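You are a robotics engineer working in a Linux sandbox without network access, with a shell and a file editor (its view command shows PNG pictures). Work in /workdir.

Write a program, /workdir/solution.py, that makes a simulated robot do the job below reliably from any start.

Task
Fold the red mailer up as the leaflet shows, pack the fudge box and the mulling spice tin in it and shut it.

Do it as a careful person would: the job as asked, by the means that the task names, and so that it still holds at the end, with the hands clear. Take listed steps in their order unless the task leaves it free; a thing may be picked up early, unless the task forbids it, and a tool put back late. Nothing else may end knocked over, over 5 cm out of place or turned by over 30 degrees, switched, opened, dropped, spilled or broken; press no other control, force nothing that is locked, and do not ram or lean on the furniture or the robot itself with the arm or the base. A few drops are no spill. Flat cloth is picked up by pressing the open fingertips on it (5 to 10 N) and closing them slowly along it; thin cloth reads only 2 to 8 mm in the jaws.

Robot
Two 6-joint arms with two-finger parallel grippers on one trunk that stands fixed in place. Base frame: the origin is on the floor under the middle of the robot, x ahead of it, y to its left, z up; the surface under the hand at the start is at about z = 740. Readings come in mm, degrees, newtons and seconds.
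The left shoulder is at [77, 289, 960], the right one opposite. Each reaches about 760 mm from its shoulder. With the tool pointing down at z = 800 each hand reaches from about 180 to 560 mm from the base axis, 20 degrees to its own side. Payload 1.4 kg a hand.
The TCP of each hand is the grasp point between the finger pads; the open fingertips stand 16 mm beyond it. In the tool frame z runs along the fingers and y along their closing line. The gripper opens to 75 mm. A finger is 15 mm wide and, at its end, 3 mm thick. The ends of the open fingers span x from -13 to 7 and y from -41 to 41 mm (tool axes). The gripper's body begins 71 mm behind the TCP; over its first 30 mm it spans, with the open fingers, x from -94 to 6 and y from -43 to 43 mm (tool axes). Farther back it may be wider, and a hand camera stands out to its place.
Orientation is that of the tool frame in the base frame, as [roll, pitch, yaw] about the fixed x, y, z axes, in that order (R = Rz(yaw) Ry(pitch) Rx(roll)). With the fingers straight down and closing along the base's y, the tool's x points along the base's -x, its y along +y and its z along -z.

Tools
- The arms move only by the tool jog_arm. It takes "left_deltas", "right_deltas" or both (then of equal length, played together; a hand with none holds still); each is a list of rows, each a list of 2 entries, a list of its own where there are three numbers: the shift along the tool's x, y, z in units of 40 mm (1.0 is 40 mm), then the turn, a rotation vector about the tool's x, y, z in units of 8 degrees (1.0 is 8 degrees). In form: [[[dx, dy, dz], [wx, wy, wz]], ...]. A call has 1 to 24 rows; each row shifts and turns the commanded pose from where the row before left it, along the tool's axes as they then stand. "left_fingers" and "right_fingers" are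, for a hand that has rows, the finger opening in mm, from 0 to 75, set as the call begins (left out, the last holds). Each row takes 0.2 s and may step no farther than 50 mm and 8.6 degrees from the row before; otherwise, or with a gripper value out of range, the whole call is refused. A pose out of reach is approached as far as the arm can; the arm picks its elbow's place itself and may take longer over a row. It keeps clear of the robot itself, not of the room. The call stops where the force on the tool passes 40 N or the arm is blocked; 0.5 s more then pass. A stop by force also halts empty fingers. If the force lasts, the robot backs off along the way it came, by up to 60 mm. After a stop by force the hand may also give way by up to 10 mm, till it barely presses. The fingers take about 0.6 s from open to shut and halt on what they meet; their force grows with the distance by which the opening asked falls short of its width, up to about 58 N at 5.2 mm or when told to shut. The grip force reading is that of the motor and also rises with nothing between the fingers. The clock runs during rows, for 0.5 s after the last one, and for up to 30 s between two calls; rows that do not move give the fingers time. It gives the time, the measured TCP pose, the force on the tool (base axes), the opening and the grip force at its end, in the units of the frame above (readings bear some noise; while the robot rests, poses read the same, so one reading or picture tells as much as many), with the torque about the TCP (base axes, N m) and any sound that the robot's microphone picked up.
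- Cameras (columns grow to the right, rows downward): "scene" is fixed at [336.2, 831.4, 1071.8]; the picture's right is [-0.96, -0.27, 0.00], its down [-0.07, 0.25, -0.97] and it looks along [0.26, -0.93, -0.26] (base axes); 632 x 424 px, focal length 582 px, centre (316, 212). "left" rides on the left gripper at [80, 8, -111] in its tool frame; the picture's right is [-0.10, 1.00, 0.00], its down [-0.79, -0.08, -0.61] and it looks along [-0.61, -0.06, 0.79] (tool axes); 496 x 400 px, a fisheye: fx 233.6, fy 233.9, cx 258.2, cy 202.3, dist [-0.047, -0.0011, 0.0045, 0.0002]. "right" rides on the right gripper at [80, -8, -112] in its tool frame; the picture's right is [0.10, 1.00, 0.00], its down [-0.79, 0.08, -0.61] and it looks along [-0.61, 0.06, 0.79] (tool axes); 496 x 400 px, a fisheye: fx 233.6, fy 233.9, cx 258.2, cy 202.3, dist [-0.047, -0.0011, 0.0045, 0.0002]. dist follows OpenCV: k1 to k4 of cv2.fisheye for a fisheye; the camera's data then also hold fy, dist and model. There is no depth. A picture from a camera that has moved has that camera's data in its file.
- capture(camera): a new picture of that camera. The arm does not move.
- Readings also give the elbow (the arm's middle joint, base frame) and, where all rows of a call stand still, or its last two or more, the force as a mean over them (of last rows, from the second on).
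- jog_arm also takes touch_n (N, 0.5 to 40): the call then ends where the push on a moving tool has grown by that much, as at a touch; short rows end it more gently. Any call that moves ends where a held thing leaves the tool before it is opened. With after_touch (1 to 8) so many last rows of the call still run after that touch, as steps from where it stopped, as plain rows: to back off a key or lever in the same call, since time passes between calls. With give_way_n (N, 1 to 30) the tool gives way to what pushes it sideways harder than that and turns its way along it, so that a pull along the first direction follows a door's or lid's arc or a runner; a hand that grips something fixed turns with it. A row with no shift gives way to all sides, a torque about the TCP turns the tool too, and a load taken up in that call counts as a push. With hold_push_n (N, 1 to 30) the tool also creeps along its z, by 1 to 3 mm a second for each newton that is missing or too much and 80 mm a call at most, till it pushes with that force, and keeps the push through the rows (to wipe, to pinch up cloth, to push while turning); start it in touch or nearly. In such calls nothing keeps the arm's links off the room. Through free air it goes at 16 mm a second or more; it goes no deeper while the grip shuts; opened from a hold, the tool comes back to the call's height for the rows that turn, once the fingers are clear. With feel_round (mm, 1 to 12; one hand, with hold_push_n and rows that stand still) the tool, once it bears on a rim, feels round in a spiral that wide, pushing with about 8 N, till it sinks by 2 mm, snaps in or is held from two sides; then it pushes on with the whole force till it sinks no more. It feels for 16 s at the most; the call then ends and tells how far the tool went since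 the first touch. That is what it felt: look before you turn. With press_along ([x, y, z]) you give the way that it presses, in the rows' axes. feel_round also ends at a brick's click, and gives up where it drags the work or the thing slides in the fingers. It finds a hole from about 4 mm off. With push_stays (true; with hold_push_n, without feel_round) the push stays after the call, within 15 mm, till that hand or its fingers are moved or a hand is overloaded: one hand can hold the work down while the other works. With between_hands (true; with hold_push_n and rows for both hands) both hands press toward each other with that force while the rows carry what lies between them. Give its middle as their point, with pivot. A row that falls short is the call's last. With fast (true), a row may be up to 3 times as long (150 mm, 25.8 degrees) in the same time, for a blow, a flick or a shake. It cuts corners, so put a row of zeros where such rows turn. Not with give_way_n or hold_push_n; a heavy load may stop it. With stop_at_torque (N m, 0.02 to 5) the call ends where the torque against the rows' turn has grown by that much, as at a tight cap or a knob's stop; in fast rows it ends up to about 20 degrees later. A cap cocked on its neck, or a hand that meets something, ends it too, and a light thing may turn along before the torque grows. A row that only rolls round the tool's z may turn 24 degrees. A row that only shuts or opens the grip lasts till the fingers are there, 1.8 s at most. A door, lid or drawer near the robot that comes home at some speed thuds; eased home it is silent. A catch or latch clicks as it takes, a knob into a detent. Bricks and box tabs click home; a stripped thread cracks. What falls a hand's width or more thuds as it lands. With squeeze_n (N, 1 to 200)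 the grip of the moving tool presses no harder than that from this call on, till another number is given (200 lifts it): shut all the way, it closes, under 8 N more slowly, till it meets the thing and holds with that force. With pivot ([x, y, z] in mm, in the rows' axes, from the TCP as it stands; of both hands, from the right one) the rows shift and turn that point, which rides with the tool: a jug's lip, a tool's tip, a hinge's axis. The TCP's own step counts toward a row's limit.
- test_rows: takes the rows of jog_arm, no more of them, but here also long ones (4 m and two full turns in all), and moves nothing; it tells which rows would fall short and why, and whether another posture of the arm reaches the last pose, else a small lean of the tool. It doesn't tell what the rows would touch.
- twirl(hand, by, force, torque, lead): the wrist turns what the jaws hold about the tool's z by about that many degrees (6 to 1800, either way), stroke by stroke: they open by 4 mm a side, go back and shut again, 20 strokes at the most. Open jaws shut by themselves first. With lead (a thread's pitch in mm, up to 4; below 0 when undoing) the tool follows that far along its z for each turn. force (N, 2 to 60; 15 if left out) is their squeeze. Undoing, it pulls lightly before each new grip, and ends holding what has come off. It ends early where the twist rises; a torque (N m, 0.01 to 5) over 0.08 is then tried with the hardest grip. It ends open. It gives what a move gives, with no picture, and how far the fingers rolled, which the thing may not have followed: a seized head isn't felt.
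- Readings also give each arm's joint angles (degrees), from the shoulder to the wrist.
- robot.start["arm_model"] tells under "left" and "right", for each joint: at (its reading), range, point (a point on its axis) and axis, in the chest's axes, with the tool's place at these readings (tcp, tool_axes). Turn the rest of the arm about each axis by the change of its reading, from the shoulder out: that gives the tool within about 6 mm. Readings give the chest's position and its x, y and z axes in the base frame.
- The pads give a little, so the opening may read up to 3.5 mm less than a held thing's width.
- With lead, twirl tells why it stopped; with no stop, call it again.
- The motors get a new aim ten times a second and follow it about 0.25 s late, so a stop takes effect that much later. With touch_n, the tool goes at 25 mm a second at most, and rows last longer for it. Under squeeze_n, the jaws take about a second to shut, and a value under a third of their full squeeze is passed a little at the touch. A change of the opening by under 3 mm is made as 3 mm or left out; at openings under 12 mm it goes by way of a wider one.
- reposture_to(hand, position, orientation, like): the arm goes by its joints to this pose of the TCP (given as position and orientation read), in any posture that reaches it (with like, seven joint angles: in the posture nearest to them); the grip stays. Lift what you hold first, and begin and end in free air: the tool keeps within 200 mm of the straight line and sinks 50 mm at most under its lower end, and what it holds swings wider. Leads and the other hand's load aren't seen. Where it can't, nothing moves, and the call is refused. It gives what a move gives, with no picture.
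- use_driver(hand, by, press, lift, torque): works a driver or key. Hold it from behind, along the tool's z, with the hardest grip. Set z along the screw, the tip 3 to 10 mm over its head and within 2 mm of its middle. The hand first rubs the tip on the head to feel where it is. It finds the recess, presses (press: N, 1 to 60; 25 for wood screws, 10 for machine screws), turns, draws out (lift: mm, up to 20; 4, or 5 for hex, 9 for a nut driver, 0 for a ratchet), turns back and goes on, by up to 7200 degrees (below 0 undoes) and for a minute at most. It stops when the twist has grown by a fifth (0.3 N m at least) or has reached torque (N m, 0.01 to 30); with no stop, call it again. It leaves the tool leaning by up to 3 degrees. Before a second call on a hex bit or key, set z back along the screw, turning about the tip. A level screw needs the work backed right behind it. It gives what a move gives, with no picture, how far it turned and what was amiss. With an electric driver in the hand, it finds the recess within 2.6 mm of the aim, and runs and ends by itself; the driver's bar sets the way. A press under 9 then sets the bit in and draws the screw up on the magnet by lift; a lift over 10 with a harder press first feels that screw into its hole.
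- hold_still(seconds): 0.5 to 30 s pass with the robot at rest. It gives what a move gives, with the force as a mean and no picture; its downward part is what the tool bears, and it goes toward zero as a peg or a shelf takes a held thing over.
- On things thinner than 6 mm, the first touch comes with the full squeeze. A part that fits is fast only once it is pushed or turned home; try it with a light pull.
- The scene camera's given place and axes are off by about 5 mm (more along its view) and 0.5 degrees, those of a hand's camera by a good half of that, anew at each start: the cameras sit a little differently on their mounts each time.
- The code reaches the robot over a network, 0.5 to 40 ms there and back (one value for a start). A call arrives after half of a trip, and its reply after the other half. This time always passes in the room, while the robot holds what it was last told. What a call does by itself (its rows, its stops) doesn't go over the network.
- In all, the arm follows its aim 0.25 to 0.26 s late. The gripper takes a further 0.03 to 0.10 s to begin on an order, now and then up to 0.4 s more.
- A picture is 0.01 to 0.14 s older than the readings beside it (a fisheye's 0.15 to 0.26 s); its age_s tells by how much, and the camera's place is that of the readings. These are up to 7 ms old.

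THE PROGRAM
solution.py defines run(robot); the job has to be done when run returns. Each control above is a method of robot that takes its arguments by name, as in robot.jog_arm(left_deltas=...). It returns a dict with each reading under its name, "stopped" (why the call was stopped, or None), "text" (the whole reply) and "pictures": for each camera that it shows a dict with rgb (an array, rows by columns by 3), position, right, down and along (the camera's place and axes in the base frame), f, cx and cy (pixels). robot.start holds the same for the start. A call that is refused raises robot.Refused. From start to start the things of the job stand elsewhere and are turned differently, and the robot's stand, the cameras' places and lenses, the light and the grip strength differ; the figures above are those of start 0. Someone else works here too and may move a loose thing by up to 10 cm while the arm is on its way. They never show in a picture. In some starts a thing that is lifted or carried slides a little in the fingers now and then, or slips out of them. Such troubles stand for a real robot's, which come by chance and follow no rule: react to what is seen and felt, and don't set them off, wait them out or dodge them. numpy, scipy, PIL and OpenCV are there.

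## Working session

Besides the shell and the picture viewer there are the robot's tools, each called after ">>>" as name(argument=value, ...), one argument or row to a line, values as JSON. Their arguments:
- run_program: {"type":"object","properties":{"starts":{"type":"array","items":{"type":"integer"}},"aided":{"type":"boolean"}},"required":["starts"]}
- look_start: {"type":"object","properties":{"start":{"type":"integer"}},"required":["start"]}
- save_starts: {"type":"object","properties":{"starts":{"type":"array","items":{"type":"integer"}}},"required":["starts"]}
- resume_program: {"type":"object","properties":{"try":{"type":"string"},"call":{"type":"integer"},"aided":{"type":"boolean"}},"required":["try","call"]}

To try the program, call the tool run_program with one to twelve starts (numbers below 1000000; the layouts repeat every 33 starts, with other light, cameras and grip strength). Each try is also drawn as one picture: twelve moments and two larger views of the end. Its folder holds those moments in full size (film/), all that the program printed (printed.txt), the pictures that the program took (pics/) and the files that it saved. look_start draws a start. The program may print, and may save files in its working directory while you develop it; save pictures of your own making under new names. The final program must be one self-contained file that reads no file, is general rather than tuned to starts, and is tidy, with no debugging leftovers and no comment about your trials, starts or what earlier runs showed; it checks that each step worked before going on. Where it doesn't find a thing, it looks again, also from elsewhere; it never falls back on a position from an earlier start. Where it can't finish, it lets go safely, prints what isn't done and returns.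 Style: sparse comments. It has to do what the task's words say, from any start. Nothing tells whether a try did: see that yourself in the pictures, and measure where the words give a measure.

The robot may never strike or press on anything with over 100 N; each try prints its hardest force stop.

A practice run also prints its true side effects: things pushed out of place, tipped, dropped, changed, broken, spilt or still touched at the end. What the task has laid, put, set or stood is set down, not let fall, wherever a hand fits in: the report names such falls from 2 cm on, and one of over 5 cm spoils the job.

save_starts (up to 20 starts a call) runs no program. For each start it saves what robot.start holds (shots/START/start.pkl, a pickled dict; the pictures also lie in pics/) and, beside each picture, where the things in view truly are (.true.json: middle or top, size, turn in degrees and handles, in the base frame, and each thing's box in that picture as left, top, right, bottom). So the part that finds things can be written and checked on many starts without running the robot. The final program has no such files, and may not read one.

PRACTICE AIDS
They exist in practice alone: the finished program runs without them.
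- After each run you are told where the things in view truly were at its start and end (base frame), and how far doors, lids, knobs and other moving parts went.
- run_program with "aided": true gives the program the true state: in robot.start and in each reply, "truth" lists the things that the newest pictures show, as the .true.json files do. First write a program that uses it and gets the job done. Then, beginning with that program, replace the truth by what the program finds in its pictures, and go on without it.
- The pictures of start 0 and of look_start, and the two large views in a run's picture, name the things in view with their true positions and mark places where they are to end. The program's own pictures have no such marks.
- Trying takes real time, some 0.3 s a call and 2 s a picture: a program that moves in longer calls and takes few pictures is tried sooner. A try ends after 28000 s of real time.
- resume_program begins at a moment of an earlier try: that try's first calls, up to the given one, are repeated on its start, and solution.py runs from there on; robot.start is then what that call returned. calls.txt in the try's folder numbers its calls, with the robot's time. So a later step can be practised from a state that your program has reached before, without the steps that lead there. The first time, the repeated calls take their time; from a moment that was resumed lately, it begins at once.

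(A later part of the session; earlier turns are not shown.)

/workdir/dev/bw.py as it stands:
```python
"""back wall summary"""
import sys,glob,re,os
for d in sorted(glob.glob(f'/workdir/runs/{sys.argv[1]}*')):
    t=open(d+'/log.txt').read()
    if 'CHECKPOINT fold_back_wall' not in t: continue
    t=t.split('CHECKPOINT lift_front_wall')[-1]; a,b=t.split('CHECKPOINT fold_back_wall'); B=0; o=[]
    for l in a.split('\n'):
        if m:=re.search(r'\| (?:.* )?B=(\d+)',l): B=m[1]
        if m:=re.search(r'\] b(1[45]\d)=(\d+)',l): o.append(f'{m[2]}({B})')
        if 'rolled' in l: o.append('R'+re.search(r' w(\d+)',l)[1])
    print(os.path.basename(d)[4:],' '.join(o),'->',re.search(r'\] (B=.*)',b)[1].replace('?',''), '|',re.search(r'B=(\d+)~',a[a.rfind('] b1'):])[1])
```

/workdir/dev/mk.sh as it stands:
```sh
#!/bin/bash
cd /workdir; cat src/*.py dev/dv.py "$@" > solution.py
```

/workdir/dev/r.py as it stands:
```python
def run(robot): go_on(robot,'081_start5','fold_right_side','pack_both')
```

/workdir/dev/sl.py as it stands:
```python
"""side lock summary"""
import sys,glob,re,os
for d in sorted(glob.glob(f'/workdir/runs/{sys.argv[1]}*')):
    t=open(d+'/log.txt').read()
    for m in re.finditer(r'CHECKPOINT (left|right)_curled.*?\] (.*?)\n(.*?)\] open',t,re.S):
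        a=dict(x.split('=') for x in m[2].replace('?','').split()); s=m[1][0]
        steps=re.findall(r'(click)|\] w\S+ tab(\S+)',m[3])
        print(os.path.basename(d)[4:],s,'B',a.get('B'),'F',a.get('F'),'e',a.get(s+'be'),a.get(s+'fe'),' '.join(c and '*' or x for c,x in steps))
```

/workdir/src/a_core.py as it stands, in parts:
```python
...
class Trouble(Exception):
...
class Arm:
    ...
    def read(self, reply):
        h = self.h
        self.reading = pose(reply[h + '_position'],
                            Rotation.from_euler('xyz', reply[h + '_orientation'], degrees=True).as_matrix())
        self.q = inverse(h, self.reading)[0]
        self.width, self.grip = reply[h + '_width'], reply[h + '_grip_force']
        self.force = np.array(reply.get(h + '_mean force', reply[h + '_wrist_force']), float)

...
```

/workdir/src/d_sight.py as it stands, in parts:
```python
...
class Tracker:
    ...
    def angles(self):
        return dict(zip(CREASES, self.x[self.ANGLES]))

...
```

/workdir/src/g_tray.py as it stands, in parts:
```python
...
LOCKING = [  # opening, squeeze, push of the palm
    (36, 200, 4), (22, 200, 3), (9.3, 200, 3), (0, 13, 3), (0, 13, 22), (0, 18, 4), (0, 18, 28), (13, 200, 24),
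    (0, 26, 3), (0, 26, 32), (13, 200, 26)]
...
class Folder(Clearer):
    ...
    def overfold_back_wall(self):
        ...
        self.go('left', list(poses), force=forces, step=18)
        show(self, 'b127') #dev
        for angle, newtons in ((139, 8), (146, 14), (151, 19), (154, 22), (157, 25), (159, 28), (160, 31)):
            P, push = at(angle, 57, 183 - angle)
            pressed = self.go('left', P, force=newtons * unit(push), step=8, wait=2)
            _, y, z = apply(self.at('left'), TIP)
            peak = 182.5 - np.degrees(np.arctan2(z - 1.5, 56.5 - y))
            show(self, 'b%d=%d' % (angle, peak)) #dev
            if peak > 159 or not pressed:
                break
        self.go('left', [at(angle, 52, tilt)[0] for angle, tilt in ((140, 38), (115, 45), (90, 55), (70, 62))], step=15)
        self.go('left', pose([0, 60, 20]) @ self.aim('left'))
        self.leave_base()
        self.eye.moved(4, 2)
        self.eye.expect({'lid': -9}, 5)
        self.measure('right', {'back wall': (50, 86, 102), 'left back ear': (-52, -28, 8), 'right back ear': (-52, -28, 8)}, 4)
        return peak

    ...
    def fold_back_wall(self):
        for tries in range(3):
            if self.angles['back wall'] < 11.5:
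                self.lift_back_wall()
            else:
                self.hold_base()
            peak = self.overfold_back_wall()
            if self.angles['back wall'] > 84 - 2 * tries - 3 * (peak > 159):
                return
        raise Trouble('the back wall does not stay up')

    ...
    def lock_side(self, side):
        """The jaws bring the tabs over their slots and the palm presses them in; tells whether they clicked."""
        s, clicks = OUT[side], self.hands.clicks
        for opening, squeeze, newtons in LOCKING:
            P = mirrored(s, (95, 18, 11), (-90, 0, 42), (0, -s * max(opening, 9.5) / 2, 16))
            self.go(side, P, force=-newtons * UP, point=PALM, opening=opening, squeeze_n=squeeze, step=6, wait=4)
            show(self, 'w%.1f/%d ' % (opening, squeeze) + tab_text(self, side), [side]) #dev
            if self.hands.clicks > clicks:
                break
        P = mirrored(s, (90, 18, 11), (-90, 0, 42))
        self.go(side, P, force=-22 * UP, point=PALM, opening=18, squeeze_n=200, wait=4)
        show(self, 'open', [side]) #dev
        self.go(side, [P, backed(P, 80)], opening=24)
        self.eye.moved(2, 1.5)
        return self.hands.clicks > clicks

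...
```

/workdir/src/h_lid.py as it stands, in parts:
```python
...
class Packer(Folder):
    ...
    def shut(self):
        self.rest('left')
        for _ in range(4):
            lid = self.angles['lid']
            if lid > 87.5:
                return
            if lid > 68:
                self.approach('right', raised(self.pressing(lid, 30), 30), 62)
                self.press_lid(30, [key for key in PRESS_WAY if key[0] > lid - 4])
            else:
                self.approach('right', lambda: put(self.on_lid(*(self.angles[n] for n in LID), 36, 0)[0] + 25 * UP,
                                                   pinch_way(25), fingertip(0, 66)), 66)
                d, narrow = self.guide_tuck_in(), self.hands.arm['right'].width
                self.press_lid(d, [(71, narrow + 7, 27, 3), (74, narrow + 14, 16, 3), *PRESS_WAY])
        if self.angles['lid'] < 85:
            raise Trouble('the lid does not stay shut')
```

```bash
cd /workdir; python dev/bw.py 081 | cut -c1-220; python dev/sl.py 081 | cut -c1-260
```

```text
start10 R57 143(142) 148(146) 151(149) 159(159) -> B=84 F=22 lbe=-33 L=-9 rbe=-33 | 84
start12 R63 143(144) 147(149) 156(159) 158(161) 159(161) -> B=90 F=23 lbe=-40 L=-11 rbe=-40 | 90
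start19 R57 144(144) 148(148) 157(158) 160(161) -> B=86 F=32 lbe=-37 L=-11 rbe=-37 | 87
start25 R60 142(144) 147(150) 155(159) 157(161) 157(161) -> B=91 F=34 lbe=-41 L=-13 rbe=-41 | 91
start27 R38 R56 144(145) 148(148) 157(159) 160(161) -> B=87 F=30 lbe=-38 L=-14 rbe=-38 | 87
start29 R29 R47 R61 144(143) 149(148) 158(157) 161(161) -> B=86 F=39 lbe=-37 L=-10 rbe=-37 | 86
start3 R39 R45 R34 R60 143(143) 147(148) 153(154) 159(160) -> B=86 F=34 lbe=-36 L=-10 rbe=-36 | 86
start30 R9 R56 144(144) 148(149) 157(159) 159(161) -> B=87 F=32 lbe=-38 L=-12 rbe=-38 | 86
start4 R44 R0 R56 142(144) 147(149) 157(160) 158(160) 158(162) -> B=92 F=27 lbe=-42 L=-15 rbe=-42 | 92
start5 R40 R27 R44 R44 R43 R56 142(144) 146(148) 154(157) 158(161) 158(161) -> B=92 F=33 lbe=-42 L=-14 rbe=-42 | 92
start6 R36 R28 R61 143(144) 147(150) 156(159) 158(161) 159(161) -> B=90 F=31 lbe=-40 L=-12 rbe=-40 | 89
start10 l B 83 F 91 e 89 90 62.6,7.8 73.1,3.5 87.0,3.0 87.0,3.0 87.0,3.0 87.0,3.0 87.0,2.9 * * 86.9,0.6
start10 r B 88 F 91 e 90 90 59.2,5.6 71.0,3.5 * * 86.7,1.8
start12 l B 86 F 90 e 90 90 59.3,5.8 73.9,3.5 86.9,3.0 86.9,3.0 86.9,2.7 86.9,2.7 87.0,2.4 * * 86.0,0.7
start12 r B 88 F 90 e 90 90 60.4,5.1 73.3,3.6 * * 87.0,1.7
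start19 l B 86 F 91 e 89 90 63.8,4.3 70.9,3.5 * * 86.9,1.8
start19 r B 88 F 90 e 90 90 60.7,5.7 73.6,3.7 * * 86.9,1.8
start25 l B 88 F 91 e 90 90 60.7,4.9 71.2,3.5 87.0,2.5 87.1,2.5 86.9,2.3 87.0,2.3 87.0,2.1 * * 85.8,0.4
start25 r B 88 F 91 e 90 90 62.1,4.3 71.5,3.5 85.0,3.1 85.1,3.1 85.3,3.1 87.0,2.7 87.0,2.2 * * 85.7,0.7
start27 l B 86 F 91 e 90 90 60.4,5.2 70.9,3.5 86.9,2.8 86.9,2.8 87.0,2.7 87.0,2.7 87.0,2.6 * * 85.8,0.5
start27 r B 88 F 91 e 90 90 61.2,4.9 70.5,3.6 * * 86.9,1.5
start29 l B 86 F 91 e 90 90 59.1,5.8 73.5,3.7 86.9,2.4 86.9,2.4 87.0,2.3 87.0,2.2 87.1,2.1 * * 85.7,0.6
start29 r B 88 F 91 e 90 90 60.0,5.3 74.2,3.4 86.9,2.7 87.0,2.6 * * 87.0,1.6
start3 l B 86 F 91 e 90 90 59.4,5.6 74.5,3.4 * * 87.1,1.5
start3 r B 88 F 91 e 90 90 60.6,5.1 74.5,3.4 * * 86.9,1.9
start30 l B 86 F 91 e 90 90 61.4,5.0 70.7,3.5 84.9,3.1 86.9,2.9 * * 86.9,1.9
start30 r B 88 F 90 e 90 90 59.7,5.4 70.8,3.5 * * 86.7,1.6
start4 l B 90 F 91 e 90 90 61.1,4.8 70.3,3.5 85.7,3.1 87.0,2.2 * * 87.0,1.1
start4 r B 90 F 90 e 90 90 59.0,5.9 70.7,3.5 87.0,2.4 * * 87.0,1.8
start5 l B 89 F 91 e 90 90 62.2,4.3 70.2,3.5 * * 86.7,1.5
start5 r B 88 F 91 e 90 90 61.5,4.6 70.6,3.5 85.0,3.1 85.2,3.1 85.3,3.1 86.9,2.7 * * 87.0,1.7
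start6 l B 88 F 90 e 90 90 60.4,5.1 70.6,3.5 84.5,3.1 84.6,3.1 84.7,3.1 85.3,3.1 * * 87.0,1.4
start6 r B 88 F 90 e 90 90 61.2,4.7 70.6,3.5 * * 86.7,1.8
```

```bash
cd /workdir; python - <<'E'
s=open('src/g_tray.py').read()
s=s.replace("            if peak > 159 or not pressed:\n","            if peak > 156 and newtons > 20 or not pressed:\n")
s=s.replace("84 - 2 * tries - 3 * (peak > 159)","84 - 2 * tries - 3 * (peak > 156)")
s=s.replace("for opening, squeeze, newtons in LOCKING:","for opening, squeeze, newtons in LOCKING * 3:")
open('src/g_tray.py','w').write(s)
s=open('src/h_lid.py').read()
s=s.replace("            if lid > 87.5:\n","            if lid > 85:\n").replace("        if self.angles['lid'] < 85:\n            raise Trouble('the lid does not stay shut')","        if self.angles['lid'] < 82:\n            raise Trouble('the lid does not stay shut')")
open('src/h_lid.py','w').write(s)
E
sed -n 45,62p dev/dry.py; echo "def run(robot): go_on(robot)" > dev/r.py; dev/mk.sh dev/r.py; cat dev/sm.py
```

```text
        p=self.promise(h,self.hands.arm[h].goal,list(search))
        if V or p>3: say('look',h,list(search),'promise %.1f'%p)
    self.P=np.diag(np.minimum(np.diag(self.P),1)); self.view=self.hands; return True
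Tracker.look=fake_look
View=lambda hands,h:hands
near_edge=lambda v:v.robot.edge
def find_item(v,name,plausible,floor=TABLE,**k):
    W=v.robot.W; it=W.lying.get(name) or v.robot.items[name]
    return dict(it,pose=W.B@pose([0,3,floor-TABLE])) if floor>TABLE else dict(it)
_aims=Hands.aims_for
def aims_for(self,h,poses,pushes,point): self.arm[h].drag*=0; return _aims(self,h,poses,0*pushes,point)
Hands.aims_for=aims_for
_take=Folder.take; _pick=Clearer.pick
def take(self,h,P,way,opening,width): self.hands.robot.closed[h]=width; return _take(self,h,P,way,opening,width)
def pick(self,h,name): self.hands.robot.closed[h]=ITEMS[name]['size'][1]; return _pick(self,h,name)
Folder.take=take; Clearer.pick=pick
def leaf_points(ss):
    K=pickle.load(open('dev/leaf.pkl','rb')); b,a=[m.reshape(-1,1) for m in np.mgrid[0:1:22j,0:1:31j]]
"""summary of runs: sm.py 077 [-v]"""
import sys,glob,re,os
for d in sorted(glob.glob(f'/workdir/runs/{sys.argv[1]}*')):
    L=open(d+'/log.txt').read().split('\n') if os.path.exists(d+'/log.txt') else []
    o=[]; last=None
    for l in L:
        if l.startswith('CHECKPOINT'):
            p=l.split(); last=l
            if 'curled' not in p[1]: o.append(''.join(w[0] for w in p[1].split('_'))+':'+p[3])
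        elif l.startswith('TROUBLE'): o.append('\n   TROUBLE '+l[8:].split(' Traceback')[0][:70].split('  ')[0]+'\n  ')
        elif l.startswith('GAVE'): o.append(l[:90])
        elif ' LOST ' in l or ' BAD ' in l: o.append(re.sub(r'\[(\d+)\] look (.) (\w).*',r'<\3\1>',l))
        elif 'NOT SEEN' in l: o.append('<N%s>'%l.split(']')[0][1:])
        elif l.startswith(' ') and '!' in l[:5] and 'left the tool' not in l and 'click' not in l: o.append('{%s %s}'%(l.split()[1],re.sub(r"stopped in row \d+ ",'',l.split('[',1)[1])[1:42]))
        elif 'Error' in l: o.append(l[:120])
    print(os.path.basename(d),' '.join(o))
    if last: print('    ',re.sub(r"\{.*\}",'',last)[11:].replace('?',''))
    p=open(d+'/printed.txt').read().strip().split('\n')[-1] if os.path.exists(d+'/printed.txt') else ''
    print('    ',p[:150])
```

```bash
cd /workdir && cat dev/r.py && wc -l src/*.py solution.py && tail -3 solution.py && cat dev/sm.py | head -60
```

```text
def run(robot): go_on(robot)
   443 src/a_core.py
    67 src/b_shapes.py
   102 src/c_mailer.py
   393 src/d_sight.py
   176 src/e_motion.py
   281 src/f_items.py
   384 src/g_tray.py
   266 src/h_lid.py
    64 src/i_run.py
  2278 solution.py
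  4454 total
    except Exception: say(traceback.format_exc()[-900:]); print('CRASH')
    return W
def run(robot): go_on(robot)
"""summary of runs: sm.py 077 [-v]"""
import sys,glob,re,os
for d in sorted(glob.glob(f'/workdir/runs/{sys.argv[1]}*')):
    L=open(d+'/log.txt').read().split('\n') if os.path.exists(d+'/log.txt') else []
    o=[]; last=None
    for l in L:
        if l.startswith('CHECKPOINT'):
            p=l.split(); last=l
            if 'curled' not in p[1]: o.append(''.join(w[0] for w in p[1].split('_'))+':'+p[3])
        elif l.startswith('TROUBLE'): o.append('\n   TROUBLE '+l[8:].split(' Traceback')[0][:70].split('  ')[0]+'\n  ')
        elif l.startswith('GAVE'): o.append(l[:90])
        elif ' LOST ' in l or ' BAD ' in l: o.append(re.sub(r'\[(\d+)\] look (.) (\w).*',r'<\3\1>',l))
        elif 'NOT SEEN' in l: o.append('<N%s>'%l.split(']')[0][1:])
        elif l.startswith(' ') and '!' in l[:5] and 'left the tool' not in l and 'click' not in l: o.append('{%s %s}'%(l.split()[1],re.sub(r"stopped in row \d+ ",'',l.split('[',1)[1])[1:42]))
        elif 'Error' in l: o.append(l[:120])
    print(os.path.basename(d),' '.join(o))
    if last: print('    ',re.sub(r"\{.*\}",'',last)[11:].replace('?',''))
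    p=open(d+'/printed.txt').read().strip().split('\n')[-1] if os.path.exists(d+'/printed.txt') else ''
    print('    ',p[:150])
```

>>> run_program(
  starts=[35,41,42,46,47,48,49,50,53,54,55,34],
  aided=true,
)

```text
start 35: the program ran to its end; ended at 810 s after 455 calls; force stops 0; side effects: none; picture: runs/086_start35/film.png
truly, at the start (base frame, mm): red mailer middle [394.0, 55.0, 741.0], turned -88.0 degrees; fudge box middle [485.0, 322.0, 749.0], turned 28.0 degrees; red mailer inside top [398.0, 55.0, 743.0], turned -88.0 degrees; mulling spice tin middle [320.0, -296.0, 749.0], turned -126.0 degrees; red mailer right front ear middle [312.0, -64.0, 741.0], turned to -0.0 degrees (shut 90.0, open 0.0); red mailer right wall top middle [401.0, -105.0, 741.0], turned to 0.0 degrees (shut 90.0, open 0.0); red mailer right inner wall middle [402.0, -139.0, 741.0], turned to 0.0 degrees (shut 90.0, open 0.0); red mailer right outer wall middle [399.0, -70.0, 741.0], turned to -0.0 degrees (shut 90.0, open 0.0); red mailer front wall middle [306.0, 51.0, 741.0], turned to 0.0 degrees (shut 90.0, open 0.0); red mailer right back ear middle [485.0, -56.0, 741.0], turned to 0.0 degrees (shut 90.0, open 0.0); red mailer back wall middle [482.0, 58.0, 741.0], turned to -0.0 degrees (shut 90.0, open 0.0); red mailer right lid wing middle [573.0, -43.0, 741.0], turned to 0.0 degrees (shut 90.0, open 0.0); red mailer left inner wall middle [386.0, 249.0, 741.0], turned to 0.0 degrees (shut 90.0, open 0.0); red mailer left front ear middle [303.0, 166.0, 741.0], turned to -0.0 degrees (shut 90.0, open 0.0); red mailer left outer wall middle [389.0, 180.0, 741.0], turned to -0.0 degrees (shut 90.0, open 0.0); red mailer lid middle [568.0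, 62.0, 741.0], turned to -0.0 degrees (shut 90.0, open 0.0)
truly, at the end (base frame, mm): red mailer middle [394.0, 1.0, 741.0], turned -91.0 degrees; fudge box middle [397.0, 0.0, 752.0], turned 89.0 degrees; red mailer inside top [398.0, 1.0, 743.0], turned -91.0 degrees; mulling spice tin middle [395.0, 2.0, 770.0], turned 89.0 degrees; red mailer right wall top middle [393.0, -89.0, 805.0], turned to 89.9 degrees (shut 90.0, open 0.0); red mailer left wall top middle [395.0, 92.0, 805.0], turned to 89.2 degrees (shut 90.0, open 0.0); red mailer right outer wall middle [393.0, -92.0, 773.0], turned to 89.6 degrees (shut 90.0, open 0.0); red mailer left outer wall middle [395.0, 95.0, 773.0], turned to 89.6 degrees (shut 90.0, open 0.0); red mailer right inner wall middle [393.0, -85.0, 774.0], turned to 89.5 degrees (shut 90.0, open 0.0); red mailer left inner wall middle [395.0, 88.0, 774.0], turned to 90.2 degrees (shut 90.0, open 0.0); red mailer left lid wing middle [396.0, 82.0, 779.0], turned to 94.2 degrees (shut 90.0, open 0.0); red mailer front wall middle [337.0, 2.0, 773.0], turned to 89.2 degrees (shut 90.0, open 0.0); red mailer lid middle [394.0, 1.0, 802.0], turned to 91.2 degrees (shut 90.0, open 0.0); red mailer tuck flap middle [340.0, 2.0, 772.0], turned to 88.4 degrees (shut 90.0, open 0.0); red mailer back wall middle [450.0, 1.0, 773.0], turned to 91.2 degrees (shut 90.0, open 0.0)
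truly, parts that move: red mailer right front ear turns from 90 (shut) to 0 (open) degrees: -0 at the start, -10.4 to 172 on the way, 89.5 at the end; red mailer right wall top turns from 90 (shut) to 0 (open) degrees: 0 at the start, -0.1 to 99.3 on the way, 89.9 at the end; red mailer right inner wall turns from 90 (shut) to 0 (open) degrees: 0 at the start, 0 to 109.4 on the way, 89.5 at the end; red mailer right outer wall turns from 90 (shut) to 0 (open) degrees: -0 at the start, -0 to 90.4 on the way, 89.6 at the end; red mailer front wall turns from 90 (shut) to 0 (open) degrees: 0 at the start, -0.1 to 142.6 on the way, 89.2 at the end; red mailer right back ear turns from 90 (shut) to 0 (open) degrees: 0 at the start, -76.6 to 168.9 on the way, 89.5 at the end; red mailer back wall turns from 90 (shut) to 0 (open) degrees: -0 at the start, -0 to 160.8 on the way, 91.2 at the end; red mailer right lid wing turns from 90 (shut) to 0 (open) degrees: 0 at the start, -0.7 to 172 on the way, 94.7 at the end
DONE

start 41: the program ran to its end; ended at 763 s after 443 calls; force stops 0; side effects: none; picture: runs/086_start41/film.png
truly, at the start (base frame, mm): red mailer middle [389.0, 15.0, 741.0], turned -95.0 degrees; fudge box middle [399.0, 395.0, 749.0], turned 141.0 degrees; red mailer inside top [393.0, 14.0, 743.0], turned -95.0 degrees; mulling spice tin middle [526.0, -217.0, 749.0], turned -51.0 degrees; red mailer left front ear middle [312.0, 136.0, 741.0], turned to -0.0 degrees (shut 90.0, open 0.0); red mailer left outer wall middle [400.0, 139.0, 741.0], turned to -0.0 degrees (shut 90.0, open 0.0); red mailer left wall top middle [403.0, 174.0, 741.0], turned to 0.0 degrees (shut 90.0, open 0.0); red mailer left inner wall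 middle [405.0, 208.0, 741.0], turned to 0.0 degrees (shut 90.0, open 0.0); red mailer front wall middle [302.0, 22.0, 741.0], turned to 0.0 degrees (shut 90.0, open 0.0); red mailer left back ear middle [485.0, 122.0, 741.0], turned to 0.0 degrees (shut 90.0, open 0.0); red mailer back wall middle [477.0, 7.0, 741.0], turned to -0.0 degrees (shut 90.0, open 0.0); red mailer right inner wall middle [373.0, -179.0, 741.0], turned to 0.0 degrees (shut 90.0, open 0.0); red mailer right front ear middle [293.0, -93.0, 741.0], turned to -0.0 degrees (shut 90.0, open 0.0); red mailer right wall top middle [376.0, -145.0, 741.0], turned to 0.0 degrees (shut 90.0, open 0.0); red mailer left lid wing middle [572.0, 105.0, 741.0], turned to 0.0 degrees (shut 90.0, open 0.0); red mailer right outer wall middle [379.0, -110.0, 741.0], turned to -0.0 degrees (shut 90.0, open 0.0)
truly, at the end (base frame, mm): red mailer middle [407.0, 0.0, 741.0], turned -91.0 degrees; fudge box middle [408.0, 3.0, 752.0], turned 88.0 degrees; red mailer inside top [411.0, 0.0, 743.0], turned -91.0 degrees; mulling spice tin middle [406.0, 7.0, 770.0], turned 89.0 degrees; red mailer left wall top middle [409.0, 91.0, 805.0], turned to 89.5 degrees (shut 90.0, open 0.0); red mailer right wall top middle [406.0, -90.0, 804.0], turned to 90.5 degrees (shut 90.0, open 0.0); red mailer left outer wall middle [409.0, 94.0, 773.0], turned to 89.6 degrees (shut 90.0, open 0.0); red mailer right outer wall middle [406.0, -93.0, 773.0], turned to 89.6 degrees (shut 90.0, open 0.0); red mailer left inner wall middle [409.0, 87.0, 774.0], turned to 89.9 degrees (shut 90.0, open 0.0); red mailer right inner wall middle [406.0, -86.0, 773.0], turned to 88.9 degrees (shut 90.0, open 0.0); red mailer left lid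 wing middle [409.0, 81.0, 779.0], turned to 94.6 degrees (shut 90.0, open 0.0); red mailer front wall middle [350.0, 1.0, 773.0], turned to 89.2 degrees (shut 90.0, open 0.0); red mailer tuck flap middle [353.0, 1.0, 772.0], turned to 88.4 degrees (shut 90.0, open 0.0); red mailer lid middle [408.0, 0.0, 802.0], turned to 91.2 degrees (shut 90.0, open 0.0); red mailer back wall middle [463.0, 0.0, 773.0], turned to 91.2 degrees (shut 90.0, open 0.0)
truly, parts that move: red mailer left front ear turns from 90 (shut) to 0 (open) degrees: -0 at the start, -7.8 to 172 on the way, 89.5 at the end; red mailer left outer wall turns from 90 (shut) to 0 (open) degrees: -0 at the start, -0 to 90.4 on the way, 89.6 at the end; red mailer left wall top turns from 90 (shut) to 0 (open) degrees: 0 at the start, 0 to 90.7 on the way, 89.5 at the end; red mailer left inner wall turns from 90 (shut) to 0 (open) degrees: 0 at the start, 0 to 110.6 on the way, 89.9 at the end; red mailer front wall turns from 90 (shut) to 0 (open) degrees: 0 at the start, 0 to 141.3 on the way, 89.2 at the end; red mailer left back ear turns from 90 (shut) to 0 (open) degrees: 0 at the start, -75 to 160.7 on the way, 89.5 at the end; red mailer back wall turns from 90 (shut) to 0 (open) degrees: -0 at the start, -0 to 160.3 on the way, 91.2 at the end; red mailer right inner wall turns from 90 (shut) to 0 (open) degrees: 0 at the start, 0 to 109.2 on the way, 88.9 at the end
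DONE

start 42: the program ran to its end; ended at 751 s after 420 calls; force stops 0; side effects: none; picture: runs/086_start42/film.png
truly, at the start (base frame, mm): red mailer middle [363.0, -49.0, 741.0], turned -92.0 degrees; fudge box middle [559.0, 157.0, 749.0], turned 28.0 degrees; red mailer inside top [367.0, -50.0, 743.0], turned -92.0 degrees; mulling spice tin middle [495.0, -272.0, 749.0], turned 85.0 degrees; red mailer left inner wall middle [369.0, 145.0, 741.0], turned to 0.0 degrees (shut 90.0, open 0.0); red mailer right inner wall middle [357.0, -244.0, 741.0], turned to 0.0 degrees (shut 90.0, open 0.0); red mailer left wall top middle [368.0, 110.0, 741.0], turned to 0.0 degrees (shut 90.0, open 0.0); red mailer right wall top middle [358.0, -209.0, 741.0], turned to 0.0 degrees (shut 90.0, open 0.0); red mailer left front ear middle [280.0, 68.0, 741.0], turned to -0.0 degrees (shut 90.0, open 0.0); red mailer left outer wall middle [367.0, 75.0, 741.0], turned to -0.0 degrees (shut 90.0, open 0.0); red mailer right outer wall middle [359.0, -174.0, 741.0], turned to -0.0 degrees (shut 90.0, open 0.0)
truly, at the end (base frame, mm): red mailer middle [396.0, -2.0, 741.0], turned -93.0 degrees; red mailer inside top [400.0, -3.0, 743.0], turned -93.0 degrees; mulling spice tin middle [400.0, 4.0, 770.0], turned -93.0 degrees; red mailer right wall top middle [391.0, -93.0, 805.0], turned to 90.2 degrees (shut 90.0, open 0.0); red mailer left wall top middle [401.0, 88.0, 804.0], turned to 90.9 degrees (shut 90.0, open 0.0); red mailer right outer wall middle [391.0, -96.0, 773.0], turned to 89.6 degrees (shut 90.0, open 0.0); red mailer right inner wall middle [391.0, -89.0, 773.0], turned to 89.1 degrees (shut 90.0, open 0.0);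 red mailer left outer wall middle [402.0, 91.0, 773.0], turned to 89.6 degrees (shut 90.0, open 0.0); red mailer left inner wall middle [401.0, 84.0, 773.0], turned to 88.4 degrees (shut 90.0, open 0.0); red mailer left lid wing middle [402.0, 78.0, 779.0], turned to 94.4 degrees (shut 90.0, open 0.0); red mailer lid middle [396.0, -2.0, 802.0], turned to 91.2 degrees (shut 90.0, open 0.0); red mailer front wall middle [339.0, 1.0, 773.0], turned to 89.2 degrees (shut 90.0, open 0.0); red mailer tuck flap middle [342.0, 1.0, 772.0], turned to 88.4 degrees (shut 90.0, open 0.0); red mailer back wall middle [452.0, -6.0, 773.0], turned to 91.2 degrees (shut 90.0, open 0.0)
truly, parts that move: red mailer left inner wall turns from 90 (shut) to 0 (open) degrees: 0 at the start, 0 to 100.7 on the way, 88.4 at the end; red mailer right inner wall turns from 90 (shut) to 0 (open) degrees: 0 at the start, 0 to 108.9 on the way, 89.1 at the end; red mailer left wall top turns from 90 (shut) to 0 (open) degrees: 0 at the start, 0 to 98.2 on the way, 90.9 at the end; red mailer right wall top turns from 90 (shut) to 0 (open) degrees: 0 at the start, -0.1 to 99.3 on the way, 90.2 at the end; red mailer left front ear turns from 90 (shut) to 0 (open) degrees: -0 at the start, -8.4 to 172 on the way, 89.5 at the end; red mailer left outer wall turns from 90 (shut) to 0 (open) degrees: -0 at the start, -0 to 90.4 on the way, 89.6 at the end; red mailer right outer wall turns from 90 (shut) to 0 (open) degrees: -0 at the start, -0 to 90.4 on the way, 89.6 at the end; red mailer left back ear turns from 90 (shut) to 0 (open) degrees: 0 at the start, -75.9 to 160.8 on the way, 89.5 at the end
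DONE

start 46: the program ran to its end; ended at 771 s after 436 calls; force stops 0; side effects: none; picture: runs/086_start46/film.png
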